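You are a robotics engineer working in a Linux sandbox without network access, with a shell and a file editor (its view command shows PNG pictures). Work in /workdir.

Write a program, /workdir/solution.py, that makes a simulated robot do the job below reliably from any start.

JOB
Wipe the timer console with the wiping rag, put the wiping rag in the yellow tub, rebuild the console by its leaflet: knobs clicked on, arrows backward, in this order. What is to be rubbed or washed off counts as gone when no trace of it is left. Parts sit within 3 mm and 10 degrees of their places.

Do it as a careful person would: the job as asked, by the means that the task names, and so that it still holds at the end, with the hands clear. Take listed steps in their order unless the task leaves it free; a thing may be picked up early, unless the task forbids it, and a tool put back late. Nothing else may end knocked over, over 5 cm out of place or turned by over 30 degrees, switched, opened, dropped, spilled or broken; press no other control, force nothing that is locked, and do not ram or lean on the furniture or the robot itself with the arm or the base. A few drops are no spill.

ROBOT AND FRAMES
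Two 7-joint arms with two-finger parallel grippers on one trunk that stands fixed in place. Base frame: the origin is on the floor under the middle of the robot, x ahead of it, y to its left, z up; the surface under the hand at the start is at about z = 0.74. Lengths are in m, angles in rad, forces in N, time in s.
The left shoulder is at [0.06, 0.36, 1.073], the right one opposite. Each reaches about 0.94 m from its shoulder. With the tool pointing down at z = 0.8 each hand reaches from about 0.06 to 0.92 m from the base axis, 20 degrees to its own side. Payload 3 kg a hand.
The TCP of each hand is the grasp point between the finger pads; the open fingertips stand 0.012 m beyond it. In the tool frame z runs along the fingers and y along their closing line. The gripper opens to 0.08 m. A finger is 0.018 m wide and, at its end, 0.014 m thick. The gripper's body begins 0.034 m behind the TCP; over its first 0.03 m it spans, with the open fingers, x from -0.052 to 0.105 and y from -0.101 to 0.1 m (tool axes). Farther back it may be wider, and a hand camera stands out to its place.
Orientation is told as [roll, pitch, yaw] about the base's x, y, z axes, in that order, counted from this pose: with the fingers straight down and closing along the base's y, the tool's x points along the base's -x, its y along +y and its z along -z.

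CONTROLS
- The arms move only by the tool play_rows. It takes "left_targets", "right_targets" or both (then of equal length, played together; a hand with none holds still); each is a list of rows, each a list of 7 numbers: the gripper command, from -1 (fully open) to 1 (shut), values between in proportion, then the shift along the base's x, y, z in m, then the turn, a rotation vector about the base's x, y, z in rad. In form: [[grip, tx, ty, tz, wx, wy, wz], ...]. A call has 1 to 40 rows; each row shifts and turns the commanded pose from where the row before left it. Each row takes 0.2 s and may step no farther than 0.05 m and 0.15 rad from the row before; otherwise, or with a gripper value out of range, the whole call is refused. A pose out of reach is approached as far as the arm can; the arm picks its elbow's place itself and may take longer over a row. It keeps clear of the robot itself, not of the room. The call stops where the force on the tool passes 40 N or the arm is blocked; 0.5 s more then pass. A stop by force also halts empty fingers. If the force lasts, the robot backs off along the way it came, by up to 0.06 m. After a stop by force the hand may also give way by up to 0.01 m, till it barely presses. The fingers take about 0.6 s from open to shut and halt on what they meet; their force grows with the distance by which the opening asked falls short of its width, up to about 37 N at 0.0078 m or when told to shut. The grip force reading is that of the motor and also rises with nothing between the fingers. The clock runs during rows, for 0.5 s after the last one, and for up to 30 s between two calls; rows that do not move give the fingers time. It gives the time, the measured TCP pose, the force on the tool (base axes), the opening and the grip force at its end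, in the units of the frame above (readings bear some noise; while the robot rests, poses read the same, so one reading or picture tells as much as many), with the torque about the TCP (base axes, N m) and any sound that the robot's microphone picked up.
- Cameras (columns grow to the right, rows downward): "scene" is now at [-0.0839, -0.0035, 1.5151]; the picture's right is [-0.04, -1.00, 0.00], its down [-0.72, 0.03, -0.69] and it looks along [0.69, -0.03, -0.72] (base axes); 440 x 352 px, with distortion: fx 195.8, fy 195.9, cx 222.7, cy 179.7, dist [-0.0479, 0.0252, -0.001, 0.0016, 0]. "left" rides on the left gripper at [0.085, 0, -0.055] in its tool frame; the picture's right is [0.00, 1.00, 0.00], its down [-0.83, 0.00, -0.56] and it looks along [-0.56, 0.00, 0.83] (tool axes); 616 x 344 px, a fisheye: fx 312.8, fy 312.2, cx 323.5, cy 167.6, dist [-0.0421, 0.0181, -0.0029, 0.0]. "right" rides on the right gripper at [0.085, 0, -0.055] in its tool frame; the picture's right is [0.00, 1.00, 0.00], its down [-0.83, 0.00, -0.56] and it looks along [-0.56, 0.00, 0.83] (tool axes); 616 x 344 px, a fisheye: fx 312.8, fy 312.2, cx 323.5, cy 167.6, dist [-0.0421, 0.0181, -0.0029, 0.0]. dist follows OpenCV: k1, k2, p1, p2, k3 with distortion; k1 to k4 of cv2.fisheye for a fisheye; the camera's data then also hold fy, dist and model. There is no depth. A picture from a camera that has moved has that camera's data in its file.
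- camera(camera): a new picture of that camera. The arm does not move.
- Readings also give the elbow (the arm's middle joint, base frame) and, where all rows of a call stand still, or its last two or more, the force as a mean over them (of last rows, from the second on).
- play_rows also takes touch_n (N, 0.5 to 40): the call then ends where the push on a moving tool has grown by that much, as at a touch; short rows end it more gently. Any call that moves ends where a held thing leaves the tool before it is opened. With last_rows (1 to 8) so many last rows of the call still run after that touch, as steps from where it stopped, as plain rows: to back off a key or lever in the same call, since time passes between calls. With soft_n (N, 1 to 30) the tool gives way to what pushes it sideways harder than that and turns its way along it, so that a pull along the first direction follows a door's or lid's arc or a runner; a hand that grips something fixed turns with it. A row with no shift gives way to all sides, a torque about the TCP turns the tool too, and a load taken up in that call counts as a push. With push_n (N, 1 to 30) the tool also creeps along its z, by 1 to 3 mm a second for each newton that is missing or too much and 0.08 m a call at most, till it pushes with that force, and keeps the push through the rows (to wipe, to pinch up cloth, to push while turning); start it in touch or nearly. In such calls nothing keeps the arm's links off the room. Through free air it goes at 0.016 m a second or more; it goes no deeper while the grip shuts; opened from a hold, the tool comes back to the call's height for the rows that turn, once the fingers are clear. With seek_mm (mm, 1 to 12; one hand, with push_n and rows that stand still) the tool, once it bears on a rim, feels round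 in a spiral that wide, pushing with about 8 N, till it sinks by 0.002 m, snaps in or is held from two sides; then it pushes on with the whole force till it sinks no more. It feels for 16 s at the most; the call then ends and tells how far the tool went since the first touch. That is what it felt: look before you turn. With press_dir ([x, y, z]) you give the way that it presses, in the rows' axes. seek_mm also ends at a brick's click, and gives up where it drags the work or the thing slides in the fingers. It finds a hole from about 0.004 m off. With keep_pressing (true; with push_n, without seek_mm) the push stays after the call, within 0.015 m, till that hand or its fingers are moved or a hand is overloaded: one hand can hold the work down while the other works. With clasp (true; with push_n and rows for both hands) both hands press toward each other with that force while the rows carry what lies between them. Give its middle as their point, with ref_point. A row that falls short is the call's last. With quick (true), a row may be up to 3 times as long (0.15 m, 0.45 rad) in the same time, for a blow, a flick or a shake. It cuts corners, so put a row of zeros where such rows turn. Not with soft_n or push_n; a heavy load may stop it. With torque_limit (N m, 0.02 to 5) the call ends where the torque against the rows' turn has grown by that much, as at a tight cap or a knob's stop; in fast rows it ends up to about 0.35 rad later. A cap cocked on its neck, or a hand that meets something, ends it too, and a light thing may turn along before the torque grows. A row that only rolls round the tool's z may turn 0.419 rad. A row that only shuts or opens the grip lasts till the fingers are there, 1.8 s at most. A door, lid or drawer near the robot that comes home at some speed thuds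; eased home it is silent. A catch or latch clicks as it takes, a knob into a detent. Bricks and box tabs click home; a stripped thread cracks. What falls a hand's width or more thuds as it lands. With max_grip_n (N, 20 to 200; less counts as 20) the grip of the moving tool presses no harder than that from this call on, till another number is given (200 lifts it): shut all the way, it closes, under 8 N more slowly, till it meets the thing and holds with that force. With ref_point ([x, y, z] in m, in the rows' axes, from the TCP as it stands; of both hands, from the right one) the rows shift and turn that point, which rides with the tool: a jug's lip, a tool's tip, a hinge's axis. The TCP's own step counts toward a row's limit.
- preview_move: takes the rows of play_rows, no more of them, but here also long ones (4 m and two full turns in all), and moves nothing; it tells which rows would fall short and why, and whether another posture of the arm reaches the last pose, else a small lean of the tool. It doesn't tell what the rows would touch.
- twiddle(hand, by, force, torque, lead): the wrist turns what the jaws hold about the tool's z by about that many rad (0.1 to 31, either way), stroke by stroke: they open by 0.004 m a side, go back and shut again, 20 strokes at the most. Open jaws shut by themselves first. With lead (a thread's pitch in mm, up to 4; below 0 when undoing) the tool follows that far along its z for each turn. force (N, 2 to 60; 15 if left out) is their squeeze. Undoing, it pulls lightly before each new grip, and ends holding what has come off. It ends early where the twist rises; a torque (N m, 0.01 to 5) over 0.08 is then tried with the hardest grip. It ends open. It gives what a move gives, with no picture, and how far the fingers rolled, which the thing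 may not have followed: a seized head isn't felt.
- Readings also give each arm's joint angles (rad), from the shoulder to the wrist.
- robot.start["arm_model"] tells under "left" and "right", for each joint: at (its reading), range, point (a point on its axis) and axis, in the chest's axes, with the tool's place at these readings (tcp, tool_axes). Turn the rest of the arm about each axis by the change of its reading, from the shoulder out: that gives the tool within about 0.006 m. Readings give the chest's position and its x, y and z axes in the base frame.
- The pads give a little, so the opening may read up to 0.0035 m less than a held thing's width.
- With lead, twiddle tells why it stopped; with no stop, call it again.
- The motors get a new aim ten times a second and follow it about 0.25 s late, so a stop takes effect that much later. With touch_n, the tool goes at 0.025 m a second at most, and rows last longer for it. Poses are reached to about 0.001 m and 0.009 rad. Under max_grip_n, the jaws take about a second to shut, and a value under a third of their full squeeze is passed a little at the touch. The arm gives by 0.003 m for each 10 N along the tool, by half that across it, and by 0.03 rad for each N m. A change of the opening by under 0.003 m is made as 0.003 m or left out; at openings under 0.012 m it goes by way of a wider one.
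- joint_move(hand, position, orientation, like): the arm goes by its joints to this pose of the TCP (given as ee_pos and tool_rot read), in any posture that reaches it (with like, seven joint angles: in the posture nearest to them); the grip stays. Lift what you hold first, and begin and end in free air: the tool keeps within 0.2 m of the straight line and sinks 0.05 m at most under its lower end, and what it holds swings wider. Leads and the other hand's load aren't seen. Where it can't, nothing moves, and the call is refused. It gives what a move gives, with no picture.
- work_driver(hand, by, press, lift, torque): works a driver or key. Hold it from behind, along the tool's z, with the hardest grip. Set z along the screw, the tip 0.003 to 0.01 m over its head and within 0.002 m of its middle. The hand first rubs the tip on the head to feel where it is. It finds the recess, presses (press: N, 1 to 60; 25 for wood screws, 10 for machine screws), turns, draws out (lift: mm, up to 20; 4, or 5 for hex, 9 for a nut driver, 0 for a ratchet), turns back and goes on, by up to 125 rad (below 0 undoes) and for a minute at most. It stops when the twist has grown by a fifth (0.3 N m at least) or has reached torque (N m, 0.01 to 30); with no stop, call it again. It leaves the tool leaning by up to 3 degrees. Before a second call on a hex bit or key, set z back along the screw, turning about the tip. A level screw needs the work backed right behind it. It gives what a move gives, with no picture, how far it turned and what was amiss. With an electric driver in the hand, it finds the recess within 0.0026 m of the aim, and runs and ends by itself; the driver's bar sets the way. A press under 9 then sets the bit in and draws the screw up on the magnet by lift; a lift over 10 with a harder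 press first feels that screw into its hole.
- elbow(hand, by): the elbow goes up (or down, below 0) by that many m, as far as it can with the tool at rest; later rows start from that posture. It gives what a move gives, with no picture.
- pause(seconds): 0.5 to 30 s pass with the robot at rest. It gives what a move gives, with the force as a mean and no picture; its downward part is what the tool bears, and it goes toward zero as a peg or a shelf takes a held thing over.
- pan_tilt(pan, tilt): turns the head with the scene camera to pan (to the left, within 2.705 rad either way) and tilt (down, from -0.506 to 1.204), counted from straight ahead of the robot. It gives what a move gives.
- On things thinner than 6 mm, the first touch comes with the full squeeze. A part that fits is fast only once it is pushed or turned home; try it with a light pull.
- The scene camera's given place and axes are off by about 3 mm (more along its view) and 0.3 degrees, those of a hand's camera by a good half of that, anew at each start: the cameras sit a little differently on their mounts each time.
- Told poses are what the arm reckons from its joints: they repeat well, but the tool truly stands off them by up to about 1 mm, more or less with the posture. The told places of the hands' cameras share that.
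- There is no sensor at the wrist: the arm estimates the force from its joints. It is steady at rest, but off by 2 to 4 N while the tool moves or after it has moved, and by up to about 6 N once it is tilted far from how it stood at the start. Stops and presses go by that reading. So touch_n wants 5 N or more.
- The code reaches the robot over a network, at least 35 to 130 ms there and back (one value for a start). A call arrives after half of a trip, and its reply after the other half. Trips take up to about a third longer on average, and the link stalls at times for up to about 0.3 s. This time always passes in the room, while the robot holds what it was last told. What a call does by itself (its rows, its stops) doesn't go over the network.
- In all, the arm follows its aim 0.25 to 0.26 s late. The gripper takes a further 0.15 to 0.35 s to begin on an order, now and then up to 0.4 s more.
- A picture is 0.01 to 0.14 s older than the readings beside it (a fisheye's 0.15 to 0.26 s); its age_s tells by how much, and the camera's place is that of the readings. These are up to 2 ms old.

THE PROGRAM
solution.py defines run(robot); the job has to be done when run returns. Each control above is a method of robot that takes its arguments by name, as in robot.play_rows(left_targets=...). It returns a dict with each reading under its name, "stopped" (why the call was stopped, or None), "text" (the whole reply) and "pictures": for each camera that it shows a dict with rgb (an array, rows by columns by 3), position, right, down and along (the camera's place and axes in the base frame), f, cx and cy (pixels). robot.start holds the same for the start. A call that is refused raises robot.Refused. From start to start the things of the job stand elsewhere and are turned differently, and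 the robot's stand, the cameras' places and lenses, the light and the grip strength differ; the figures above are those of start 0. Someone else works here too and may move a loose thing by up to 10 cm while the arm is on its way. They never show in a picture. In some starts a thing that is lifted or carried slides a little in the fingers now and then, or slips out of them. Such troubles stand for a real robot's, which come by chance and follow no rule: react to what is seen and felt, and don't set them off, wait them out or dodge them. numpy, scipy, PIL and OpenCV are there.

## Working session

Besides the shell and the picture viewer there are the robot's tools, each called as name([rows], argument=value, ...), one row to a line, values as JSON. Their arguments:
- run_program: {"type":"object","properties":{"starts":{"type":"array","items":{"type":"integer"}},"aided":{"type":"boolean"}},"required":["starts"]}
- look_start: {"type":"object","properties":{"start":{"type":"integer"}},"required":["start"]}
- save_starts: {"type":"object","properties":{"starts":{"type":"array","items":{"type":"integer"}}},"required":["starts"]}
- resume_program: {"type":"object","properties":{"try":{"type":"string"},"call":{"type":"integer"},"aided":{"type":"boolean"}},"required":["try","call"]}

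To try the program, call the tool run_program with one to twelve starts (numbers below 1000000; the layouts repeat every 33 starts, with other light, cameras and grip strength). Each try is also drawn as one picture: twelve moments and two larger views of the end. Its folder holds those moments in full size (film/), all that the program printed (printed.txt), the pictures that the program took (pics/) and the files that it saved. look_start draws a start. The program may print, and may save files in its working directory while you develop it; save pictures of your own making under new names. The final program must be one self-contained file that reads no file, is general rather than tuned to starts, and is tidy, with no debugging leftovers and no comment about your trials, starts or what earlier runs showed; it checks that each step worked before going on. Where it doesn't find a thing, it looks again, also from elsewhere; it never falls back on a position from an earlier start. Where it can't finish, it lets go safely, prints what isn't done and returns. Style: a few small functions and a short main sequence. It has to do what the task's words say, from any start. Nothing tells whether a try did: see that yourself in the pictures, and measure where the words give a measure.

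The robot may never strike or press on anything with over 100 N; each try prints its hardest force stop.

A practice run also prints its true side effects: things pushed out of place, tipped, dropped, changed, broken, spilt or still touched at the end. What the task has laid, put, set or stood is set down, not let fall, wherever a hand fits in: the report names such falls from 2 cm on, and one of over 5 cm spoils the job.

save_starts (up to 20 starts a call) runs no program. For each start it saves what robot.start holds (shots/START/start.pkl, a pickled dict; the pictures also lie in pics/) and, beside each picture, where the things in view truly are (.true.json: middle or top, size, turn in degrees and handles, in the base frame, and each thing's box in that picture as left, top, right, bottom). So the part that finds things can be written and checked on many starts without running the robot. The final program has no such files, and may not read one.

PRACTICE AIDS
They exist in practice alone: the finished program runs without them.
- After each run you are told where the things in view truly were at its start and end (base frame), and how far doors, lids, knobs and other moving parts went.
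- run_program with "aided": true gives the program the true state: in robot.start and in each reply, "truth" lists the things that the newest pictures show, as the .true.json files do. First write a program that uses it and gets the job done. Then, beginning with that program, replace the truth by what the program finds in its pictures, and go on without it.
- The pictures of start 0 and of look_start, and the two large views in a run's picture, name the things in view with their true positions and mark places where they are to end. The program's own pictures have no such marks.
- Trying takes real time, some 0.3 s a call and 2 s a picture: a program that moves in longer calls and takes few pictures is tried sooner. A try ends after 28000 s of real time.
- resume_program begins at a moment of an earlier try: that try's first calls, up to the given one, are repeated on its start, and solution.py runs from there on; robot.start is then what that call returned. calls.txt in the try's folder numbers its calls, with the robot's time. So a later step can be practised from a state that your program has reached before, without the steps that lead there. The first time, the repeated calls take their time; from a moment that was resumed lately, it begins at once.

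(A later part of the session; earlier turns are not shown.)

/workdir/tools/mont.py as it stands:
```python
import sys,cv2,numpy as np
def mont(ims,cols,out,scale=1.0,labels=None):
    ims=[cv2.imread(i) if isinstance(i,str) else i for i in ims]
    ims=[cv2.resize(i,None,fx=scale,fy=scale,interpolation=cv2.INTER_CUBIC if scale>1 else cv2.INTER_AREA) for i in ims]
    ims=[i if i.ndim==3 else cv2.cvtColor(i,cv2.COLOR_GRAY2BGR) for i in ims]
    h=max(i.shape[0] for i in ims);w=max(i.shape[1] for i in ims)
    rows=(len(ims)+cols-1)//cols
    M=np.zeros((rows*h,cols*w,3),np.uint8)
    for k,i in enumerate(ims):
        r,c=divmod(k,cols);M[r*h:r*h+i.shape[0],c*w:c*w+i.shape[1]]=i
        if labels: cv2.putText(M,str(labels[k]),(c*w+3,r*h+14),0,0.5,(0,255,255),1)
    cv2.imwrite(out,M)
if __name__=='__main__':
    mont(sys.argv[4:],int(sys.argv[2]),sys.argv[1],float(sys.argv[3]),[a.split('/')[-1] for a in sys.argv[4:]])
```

View /workdir/v/r0.png

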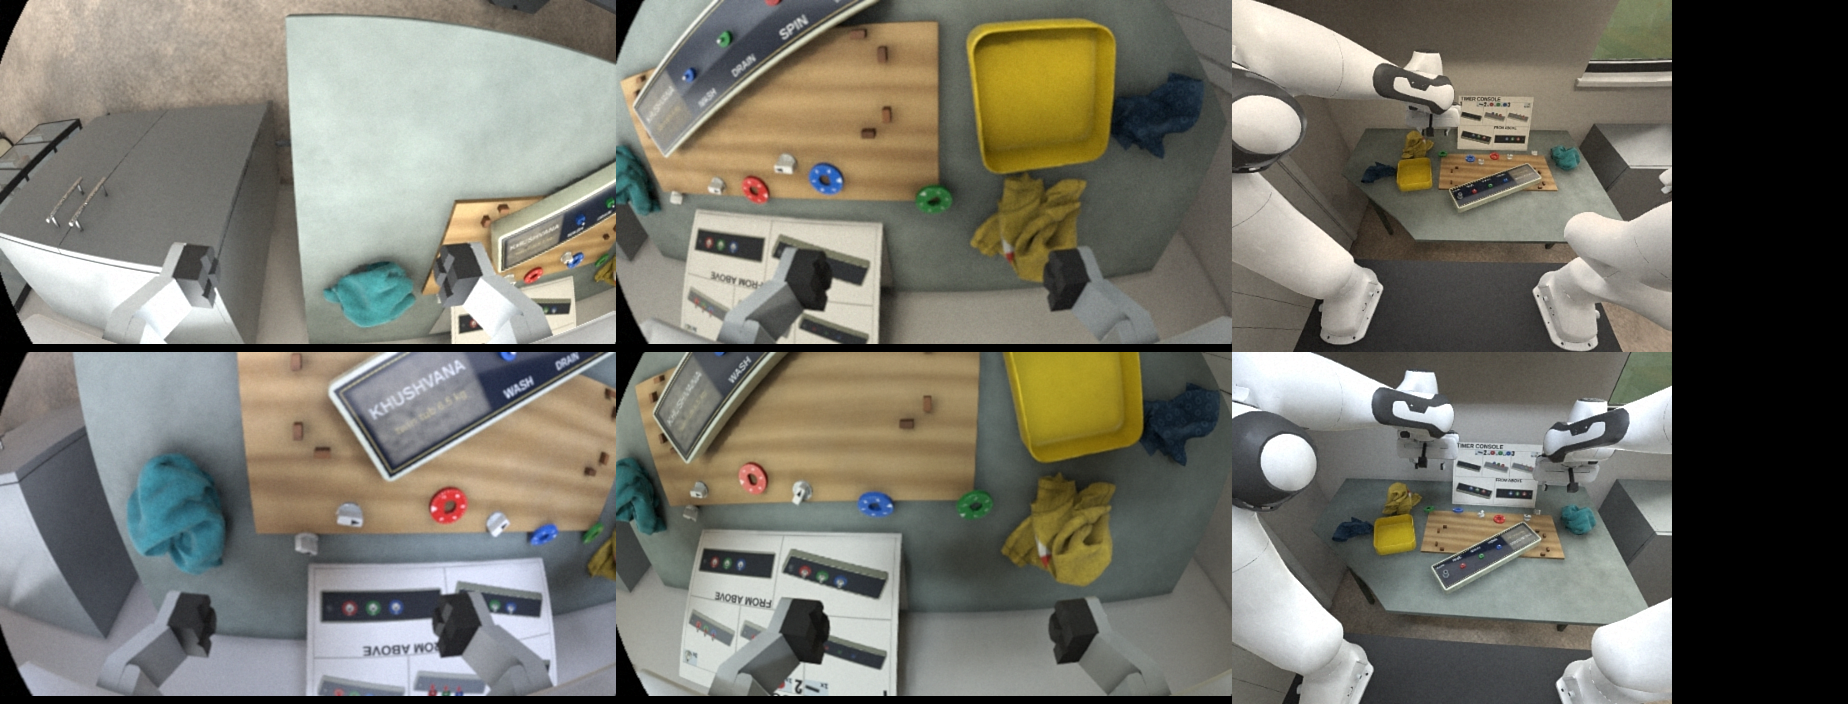

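View /workdir/v/r1.png

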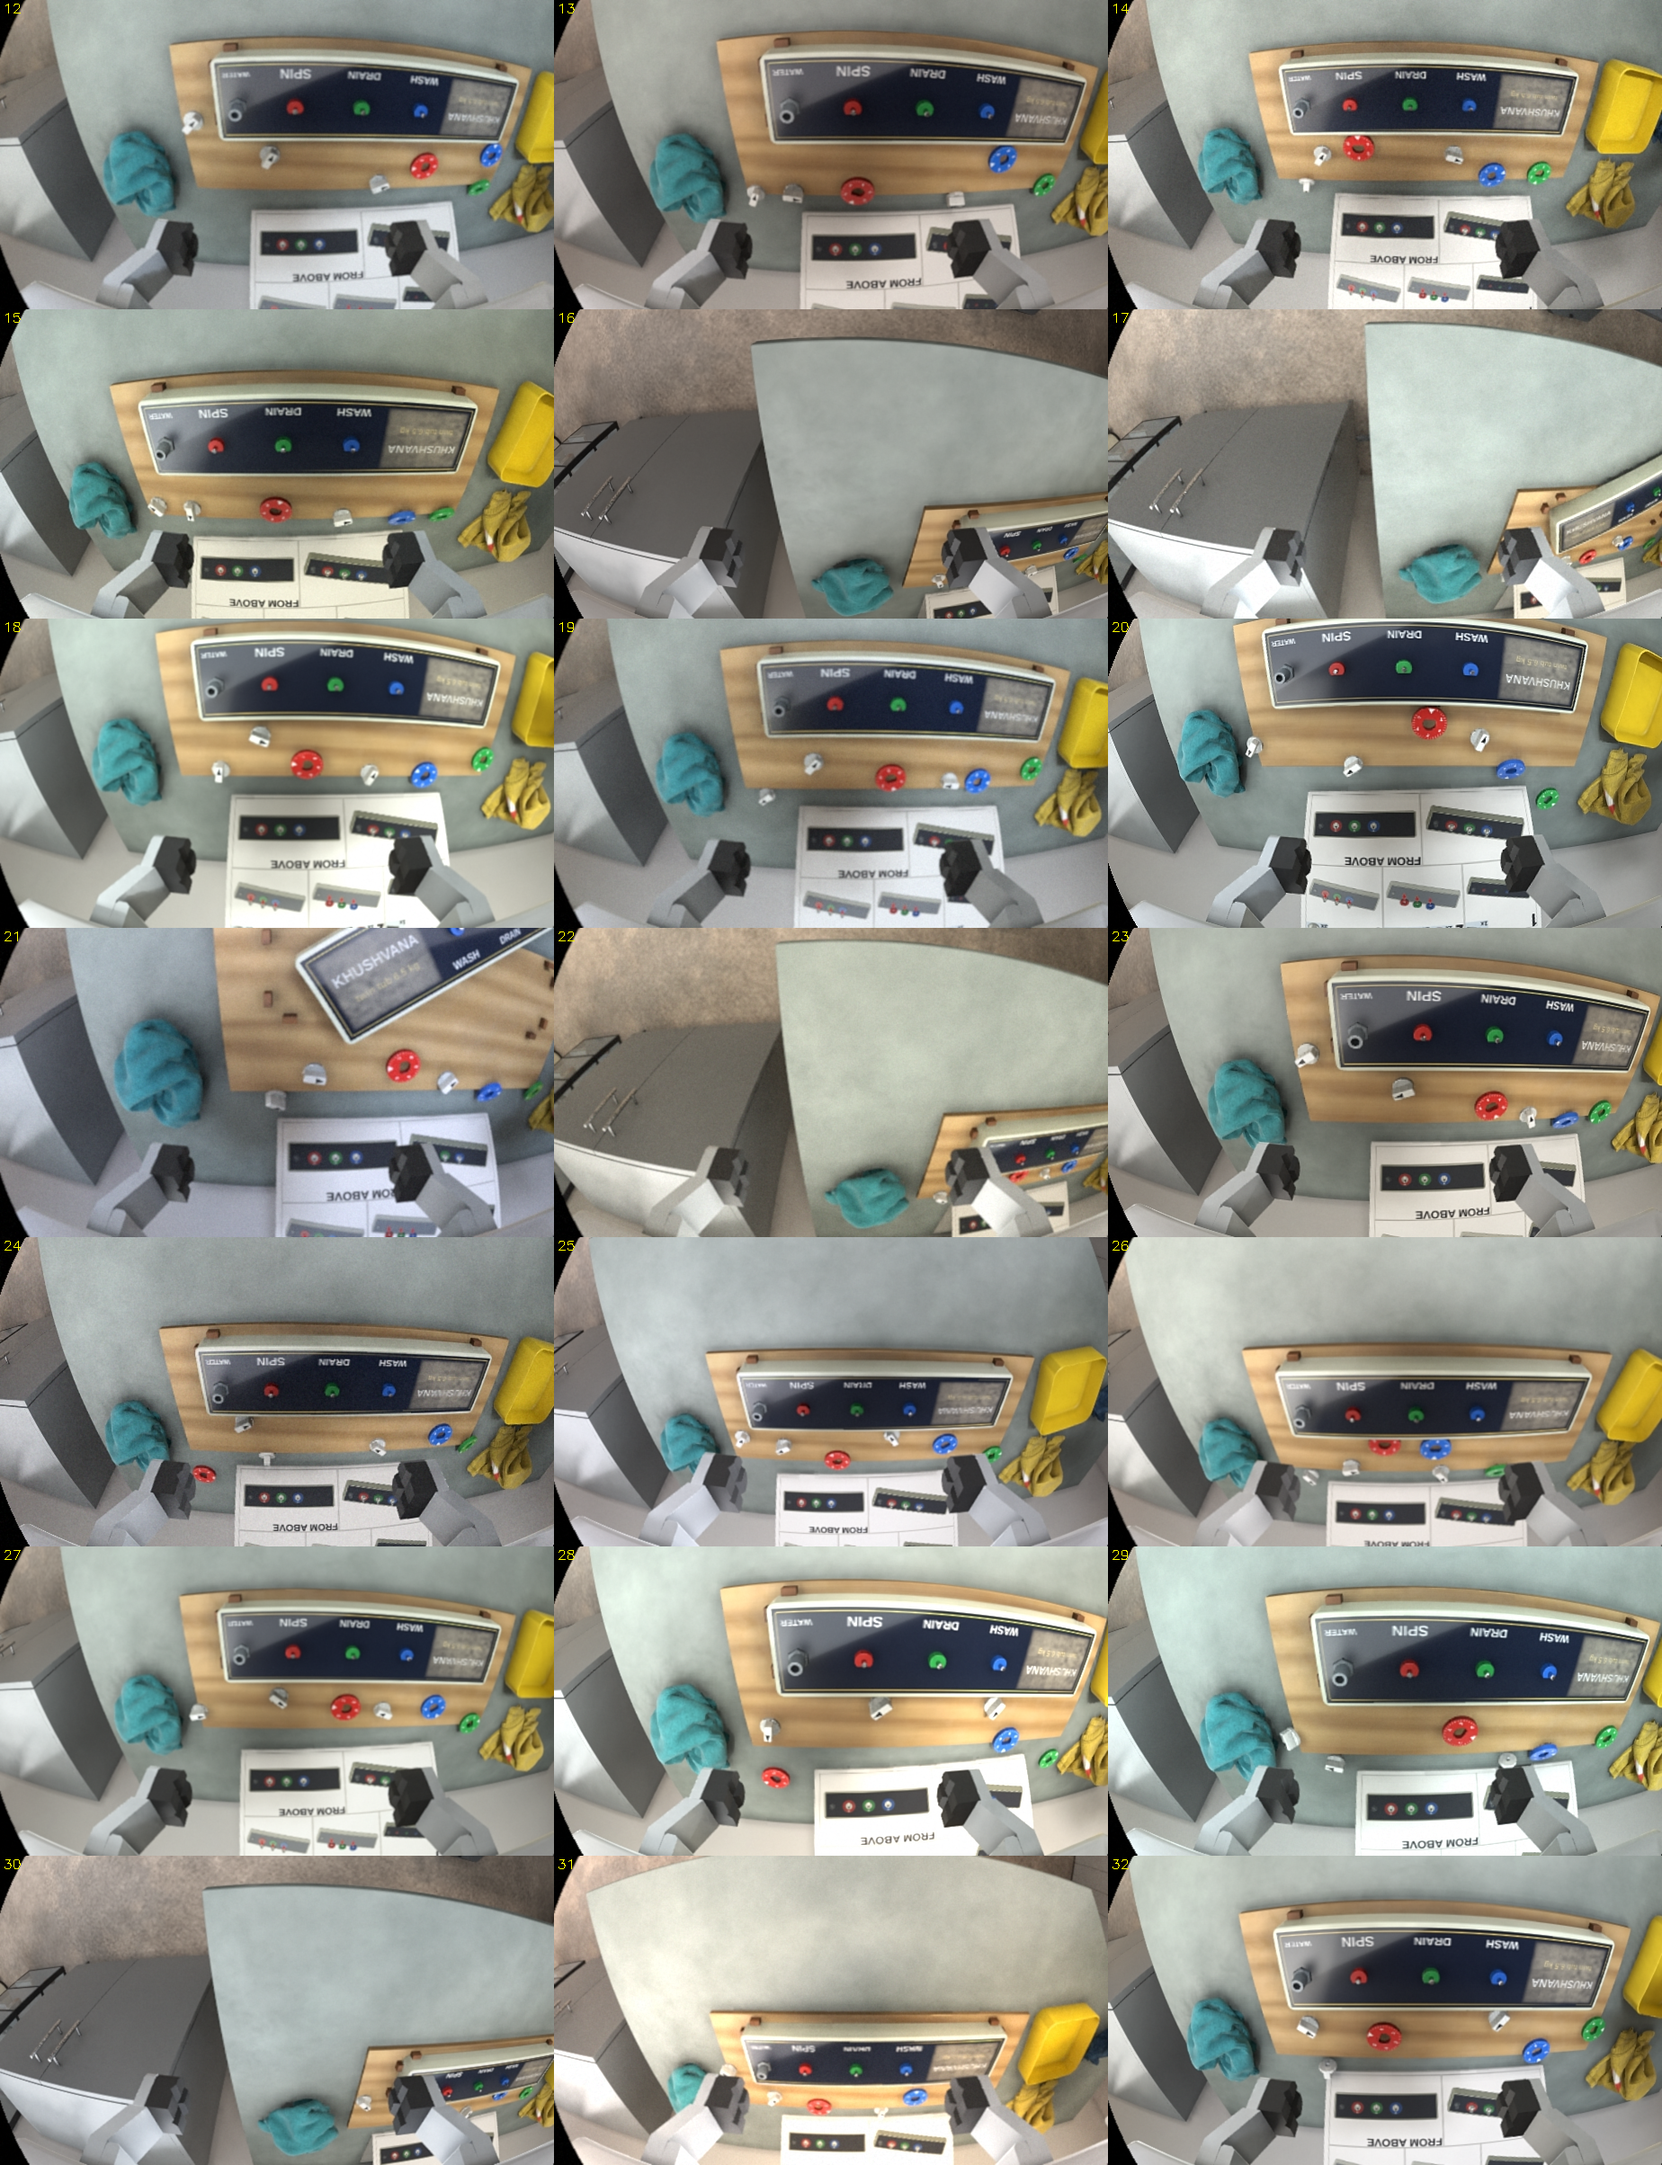

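```bash
cd /workdir; cat > solution.py <<'E'
import numpy as np, cv2, pickle
from scipy.spatial.transform import Rotation as Rot
R0=np.diag([-1.,1,-1])
def rot(r,p,y): return Rot.from_euler('xyz',[r,p,y]).as_matrix()@R0
class Bot:
    def __init__(s,robot): s.r=robot; s.last=robot.start; s.grip={'left':-1,'right':-1}; s.n=0
    def pose(s,h): return np.array(s.last[h+'_ee_pos']), rot(*s.last[h+'_tool_rot'])
    def move(s,h,p,R,**k):
        p0,Ra=s.pose(h)
        d=np.array(p)-p0; w=Rot.from_matrix(R@Ra.T).as_rotvec()
        n=int(max(1,np.ceil(np.linalg.norm(d)/0.04),np.ceil(np.linalg.norm(w)/0.14)))
        rows=[[s.grip[h],*(d/n),*(w/n)]]*n+[[s.grip[h],0,0,0,0,0,0]]*2
        s.last=s.r.play_rows(**{h+'_targets':[list(map(float,r)) for r in rows]},**k)
        print(s.last['text'])
    def look(s,c):
        r=s.r.camera(camera=c); s.n+=1
        pickle.dump(r,open(f'look{s.n}.pkl','wb'))
        return r
def run(robot):
    b=Bot(robot)
    b.move('left',[0.5,0.35,1.05],rot(0,0,0))
    print(b.last.keys(), b.last['pictures'].keys())
    b.move('right',[0.72,-0.3,1.0],rot(0,-0.65,0)); b.look('right')
    b.move('right',[0.76,-0.22,0.99],rot(0,-0.65,0)); b.look('right')
    b.move('right',[0.76,-0.38,0.99],rot(0,-0.65,0)); b.look('right')
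    b.move('right',[0.78,-0.39,0.86],rot(0,-0.65,0)); b.look('right')
    b.move('right',[0.78,-0.21,0.86],rot(0,-0.65,0)); b.look('right')
    b.move('right',[0.6,-0.3,0.95],rot(0,0,0)); b.look('right')
    b.move('right',[0.59,-0.3,0.85],rot(0,0,0)); b.look('right')
    b.move('right',[0.63,-0.3,0.87],rot(0,0.5,0)); b.look('right')
    b.move('right',[0.72,-0.3,0.87],rot(0,0,0)); b.look('right')
    b.move('right',[0.745,-0.3,0.79],rot(0,0,0)); b.look('right')
    b.move('right',[0.745,-0.3,0.88],rot(0,0,0))
    b.move('right',[0.77,-0.428,0.80],rot(0,0,0)); b.look('right')
    b.move('right',[0.77,-0.209,0.80],rot(0,0,0)); b.look('right')
    b.move('right',[0.7,-0.3,0.9],rot(0,0,0))
    b.move('right',[0.686,-0.55,0.9],rot(0,0,0))
    b.move('right',[0.686,-0.55,0.82],rot(0,0,0)); b.look('right')
    b.move('right',[0.6,-0.45,0.95],rot(0,0,0))
    b.move('left',[0.62,0.32,0.9],rot(0,0,0)); b.look('left')
    b.move('left',[0.6,-0.13,0.9],rot(0,0,0)); b.look('left')
E
```

```text
(no output)
```

run_program(starts=[0], aided=true)

```text
start 0: the program ran to its end; ended at 40 s after 35 calls; force stops 0; side effects: none; picture: runs/004_start0/film.png
truly, at the start (base frame, m): wiping rag middle [0.62, 0.322, 0.756], its own corners [[0.69, 0.297, 0.742], [0.693, 0.375, 0.755], [0.551, 0.344, 0.741], [0.644, 0.331, 0.76]], 23% lying open; timer console middle [0.59, -0.3, 0.785], turned -90.0 degrees; rag tub top [0.599, 0.133, 0.744], turned -97.0 degrees; blue dial middle [0.639, -0.019, 0.756], turned 10.0 degrees; green dial middle [0.701, -0.161, 0.756], turned 26.0 degrees; red dial middle [0.747, -0.299, 0.756], turned 89.0 degrees; timer knob middle [0.808, -0.209, 0.751], turned -178.0 degrees; timer knob middle [0.786, -0.428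, 0.758], turned 9.0 degrees; timer knob middle [0.686, -0.55, 0.763], turned 41.0 degrees; yellow tub middle [0.599, 0.133, 0.767], turned -97.0 degrees; console parts board middle [0.645, -0.3, 0.753], turned -90.0 degrees; yellow t-shirt middle [0.826, 0.156, 0.775], its own corners (two of the hem, then the upper outer ends) [[0.922, 0.17, 0.742], [0.835, 0.19, 0.742], [0.75, 0.223, 0.741], [0.865, 0.069, 0.741]], the middle of its top edge [0.74, 0.106, 0.749], 22% lying open; console leaflet middle [0.926, -0.295, 0.873], turned -92.0 degrees
truly, at the end (base frame, m): wiping rag middle [0.62, 0.322, 0.756], its own corners [[0.69, 0.297, 0.742], [0.693, 0.375, 0.755], [0.551, 0.344, 0.741], [0.644, 0.331, 0.76]], 23% lying open; timer console middle [0.59, -0.3, 0.785], turned -90.0 degrees; rag tub top [0.599, 0.133, 0.744], turned -97.0 degrees; blue dial middle [0.639, -0.019, 0.756], turned 10.0 degrees; green dial middle [0.701, -0.161, 0.756], turned 26.0 degrees; red dial middle [0.747, -0.299, 0.756], turned 89.0 degrees; timer knob middle [0.808, -0.209, 0.751], turned -178.0 degrees; timer knob middle [0.786, -0.428, 0.758], turned 9.0 degrees; timer knob middle [0.686, -0.55, 0.763], turned 41.0 degrees; console parts board middle [0.645, -0.3, 0.753], turned -90.0 degrees; yellow tub middle [0.599, 0.133, 0.767], turned -97.0 degrees; teal t-shirt middle [0.739, -0.708, 0.769], its own corners (two of the hem, then the upper outer ends) [[0.793, -0.692, 0.741], [0.781, -0.755, 0.741], [0.747, -0.808, 0.742], [0.694, -0.692, 0.741]], the middle of its top edge [0.744, -0.762, 0.767], 21% lying open; console leaflet middle [0.926, -0.295, 0.873], turned -92.0 degrees; yellow t-shirt middle [0.826, 0.156, 0.775], its own corners (two of the hem, then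 the upper outer ends) [[0.922, 0.17, 0.742], [0.835, 0.19, 0.742], [0.75, 0.223, 0.741], [0.865, 0.069, 0.741]], the middle of its top edge [0.74, 0.106, 0.749], 22% lying open
16, 0.08, -0.05]
left_grip_width: 0.08
left_finger_force: 0.0
left_joint angles: [0.164, -0.3, -0.136, 2.45, -0.051, 0.99, 0.061]
left_elbow: [0.047, 0.3741, 1.399]
right_ee_pos: [0.5997, -0.4495, 0.9501]
right_tool_rot: [-0.003, -0.004, -0.005]
right_force: [0.7, 1.8, -0.2]
right_mean force: [1.25, 2.19, -0.31]
right_ft_torque: [-0.11, 0.16, -0.05]
right_grip_width: 0.08
right_finger_force: 0.0
right_joint angles: [-0.016, 0.157, -0.15, 2.208, 0.03, 0.775, -0.18]
right_elbow: [0.1899, -0.3742, 1.3719]
right joints allow a turn about the tool's z of: [2.269, -3.491]
chest position: [-0.0002, 0.0, 1.0729]
chest axes: [[1.0, 0.0, 0.0001], [0.0, 1.0, -0.0001], [-0.0001, 0.0001, 1.0]]
head pan, tilt: [-0.044, 0.81]
t: 36.5
left_ee_pos: [0.6202, 0.3197, 0.8999]
left_tool_rot: [0.002, 0.0, -0.002]
left_force: [-1.7, -1.0, 0.8]
left_mean force: [-1.53, -1.12, 0.54]
left_ft_torque: [0.18, -0.07, 0.08]
left_grip_width: 0.08
left_finger_force: 0.1
left_joint angles: [0.182, 0.286, -0.11, 2.175, 0.047, 0.682, 0.038]
left_elbow: [0.2269, 0.339, 1.3529]
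right_ee_pos: [0.6001, -0.4499, 0.9499]
right_tool_rot: [-0.003, -0.004, -0.004]
right_force: [1.7, 1.3, -1.3]
right_mean force: [1.56, 1.28, -0.97]
right_ft_torque: [-0.17, 0.19, -0.05]
right_grip_width: 0.08
right_finger_force: 0.0
right_joint angles: [-0.016, 0.159, -0.15, 2.208, 0.03, 0.775, -0.182]
right_elbow: [0.1899, -0.3742, 1.3719]
left joints allow a turn about the tool's z of: [3.84, -2.618]
chest position: [0.0, -0.0001, 1.0729]
chest axes: [[1.0, -0.0001, -0.0001], [0.0001, 1.0, 0.0], [0.0001, 0.0, 1.0]]
head pan, tilt: [-0.044, 0.81]
t: 39.9
left_ee_pos: [0.5999, -0.1303, 0.8997]
left_tool_rot: [-0.005, 0.0, 0.003]
left_force: [-0.7, 0.9, -0.4]
left_mean force: [-0.88, 0.32, -0.43]
left_ft_torque: [-0.03, -0.02, -0.06]
left_grip_width: 0.08
left_finger_force: 0.1
left_joint angles: [0.688, 0.745, 0.065, 1.41, -0.047, 0.983, 0.763]
left_elbow: [0.269, 0.1812, 1.249]
right_ee_pos: [0.5999, -0.45, 0.95]
right_tool_rot: [-0.003, -0.004, -0.004]
right_force: [-0.2, 1.1, -0.9]
right_mean force: [0.08, 1.17, -0.76]
right_ft_torque: [-0.22, -0.01, 0.02]
right_grip_width: 0.08
right_finger_force: 0.0
right_joint angles: [-0.016, 0.157, -0.15, 2.208, 0.03, 0.775, -0.182]
right_elbow: [0.1899, -0.3742, 1.3719]
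left joints allow a turn about the tool's z of: [4.712, -1.571]
chest position: [-0.0001, -0.0001, 1.0729]
chest axes: [[1.0, -0.0001, 0.0], [0.0001, 1.0, 0.0], [0.0, 0.0, 1.0]]
head pan, tilt: [-0.044, 0.81]
```

```bash
cd /workdir; ls runs/004_start0 runs/004_start0/pics; cat runs/004_start0/calls.txt | head -20; head -30 runs/004_start0/printed.txt
```

```text
runs/004_start0:
calls.txt
film
film.png
look1.pkl
look10.pkl
look11.pkl
look12.pkl
look13.pkl
look14.pkl
look15.pkl
look2.pkl
look3.pkl
look4.pkl
look5.pkl
look6.pkl
look7.pkl
look8.pkl
look9.pkl
pics
printed.txt
solution.py

runs/004_start0/pics:
000_left.json
000_left.png
000_right.json
000_right.png
000_scene.json
000_scene.png
003_right.json
003_right.png
006_right.json
006_right.png
008_right.json
008_right.png
010_right.json
010_right.png
013_right.json
013_right.png
015_right.json
015_right.png
017_right.json
017_right.png
020_right.json
020_right.png
022_right.json
022_right.png
024_right.json
024_right.png
028_right.json
028_right.png
030_right.json
030_right.png
035_right.json
035_right.png
039_left.json
039_left.png
042_left.json
042_left.png
1 2.4 s play_rows
2 4.5 s play_rows
3 4.6 s camera
4 6.2 s play_rows
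5 6.2 s camera
6 8.0 s play_rows
7 8.1 s camera
8 10.0 s play_rows
9 10.1 s camera
10 12.1 s play_rows
11 12.1 s camera
12 14.3 s play_rows
13 14.3 s camera
14 15.9 s play_rows
15 16.0 s camera
16 17.8 s play_rows
17 17.8 s camera
18 19.6 s play_rows
19 19.7 s camera
20 21.2 s play_rows
t: 2.4
left_ee_pos: [0.4999, 0.3502, 1.05]
left_tool_rot: [0.002, 0.0, -0.002]
left_force: [-0.7, -0.9, 0.6]
left_mean force: [-0.93, -0.61, 0.11]
left_ft_torque: [0.2, -0.02, -0.1]
left_grip_width: 0.08
left_finger_force: 0.1
left_joint angles: [0.166, -0.302, -0.136, 2.45, -0.051, 0.99, 0.061]
left_elbow: [0.046, 0.3739, 1.3989]
right_ee_pos: [0.5249, -0.332, 1.0303]
right_tool_rot: [0.0, 0.0, 0.0]
right_force: [-0.5, 0.0, 0.5]
right_mean force: [-0.64, 0.37, 0.53]
right_ft_torque: [-0.04, -0.09, 0.04]
right_grip_width: 0.08
right_finger_force: 0.0
right_joint angles: [-0.003, -0.195, 0.063, 2.402, 0.016, 0.935, 0.047]
right_elbow: [0.08, -0.355, 1.3991]
left joints allow a turn about the tool's z of: [4.363, -2.094]
chest position: [-0.0001, 0.0, 1.0729]
chest axes: [[1.0, 0.0001, 0.0], [-0.0001, 1.0, 0.0], [0.0, 0.0, 1.0]]
head pan, tilt: [-0.044, 0.81]
dict_keys(['stopped', 'text', 't', 'left_ee_pos', 'left_tool_rot', 'left_force', 'left_mean force', 'left_ft_torque', 'left_grip_width', 'left_finger_force', 'left_joint angles', 'left_elbow', 'right_ee_pos', 'right_tool_rot', 'right_force', 'right_mean force', 'right_ft_torque', 'right_grip_width', 'right_finger_force', 'right_joint angles', 'right_elbow', "left joints allow a turn about the tool's z of", 'chest position', 'chest axes', 'head pan, tilt', 'truth', 'pictures']) dict_keys([])
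t: 4.5
left_ee_pos: [0.5001, 0.3499, 1.0499]
left_tool_rot: [0.002, 0.0, -0.002]
left_force: [-0.8, -1.1, -0.1]
left_mean force: [-1.03, -1.04, -0.05]
left_ft_torque: [0.19, -0.04, -0.11]
```

View /workdir/runs/004_start0/film.png

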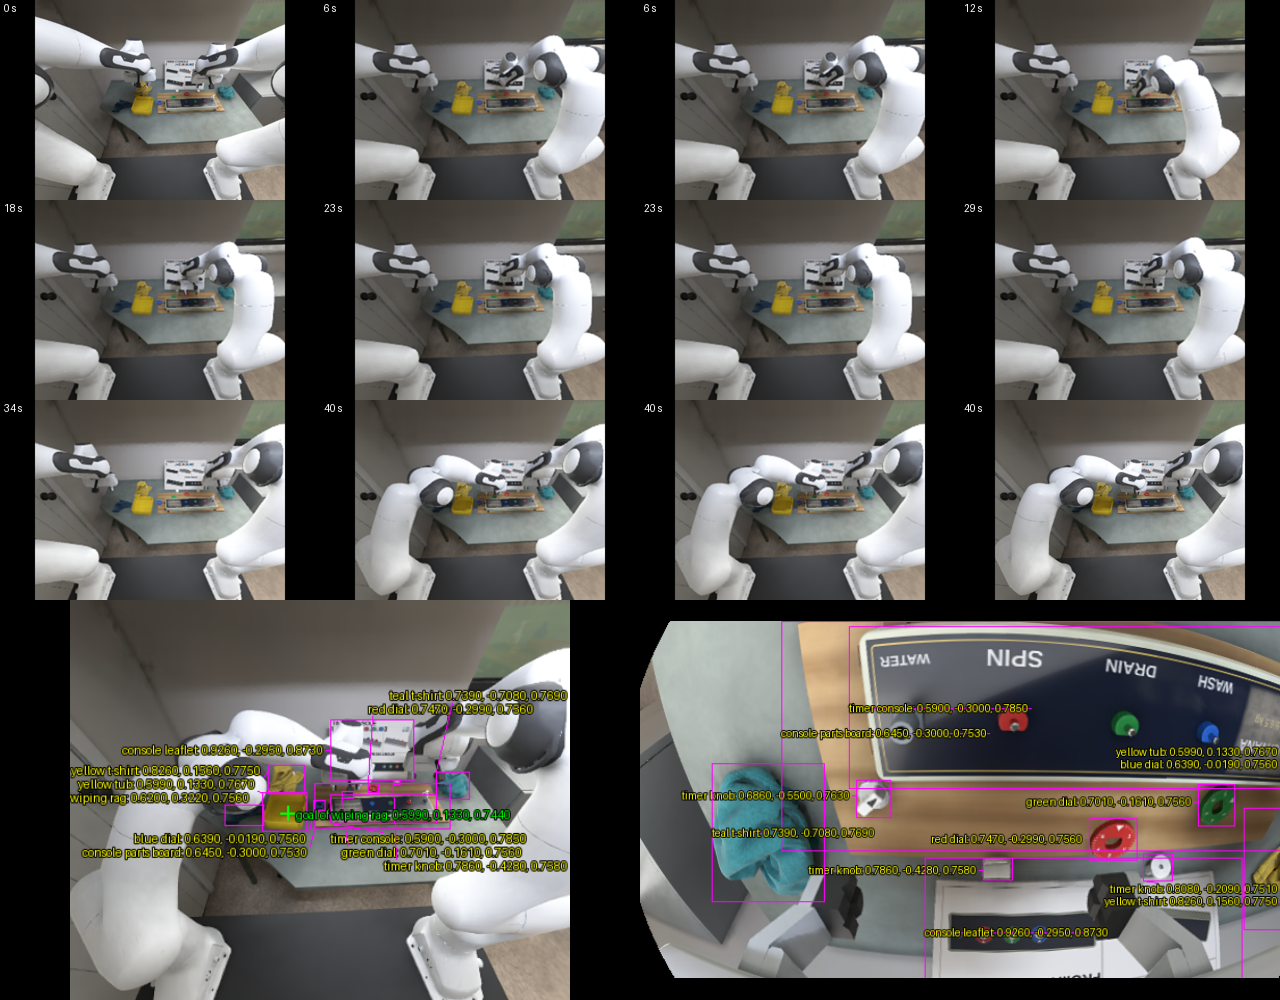

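```bash
cd /workdir; python3 - <<'E'
import sys,glob; sys.path.insert(0,'tools')
from mont import *
fs=sorted(glob.glob('runs/004_start0/pics/*_right.png'))[1:]+sorted(glob.glob('runs/004_start0/pics/*_left.png'))[1:]
ims=[cv2.imread(f)[::-1,::-1] for f in fs]
mont(ims[:1],1,'v/a0.png',3)
mont(ims[1:5],2,'v/a.png',1.6)
mont(ims[5:9],2,'v/b.png',1.6)
mont(ims[9:],2,'v/c.png',1.6)
E
```

```text
(no output)
```

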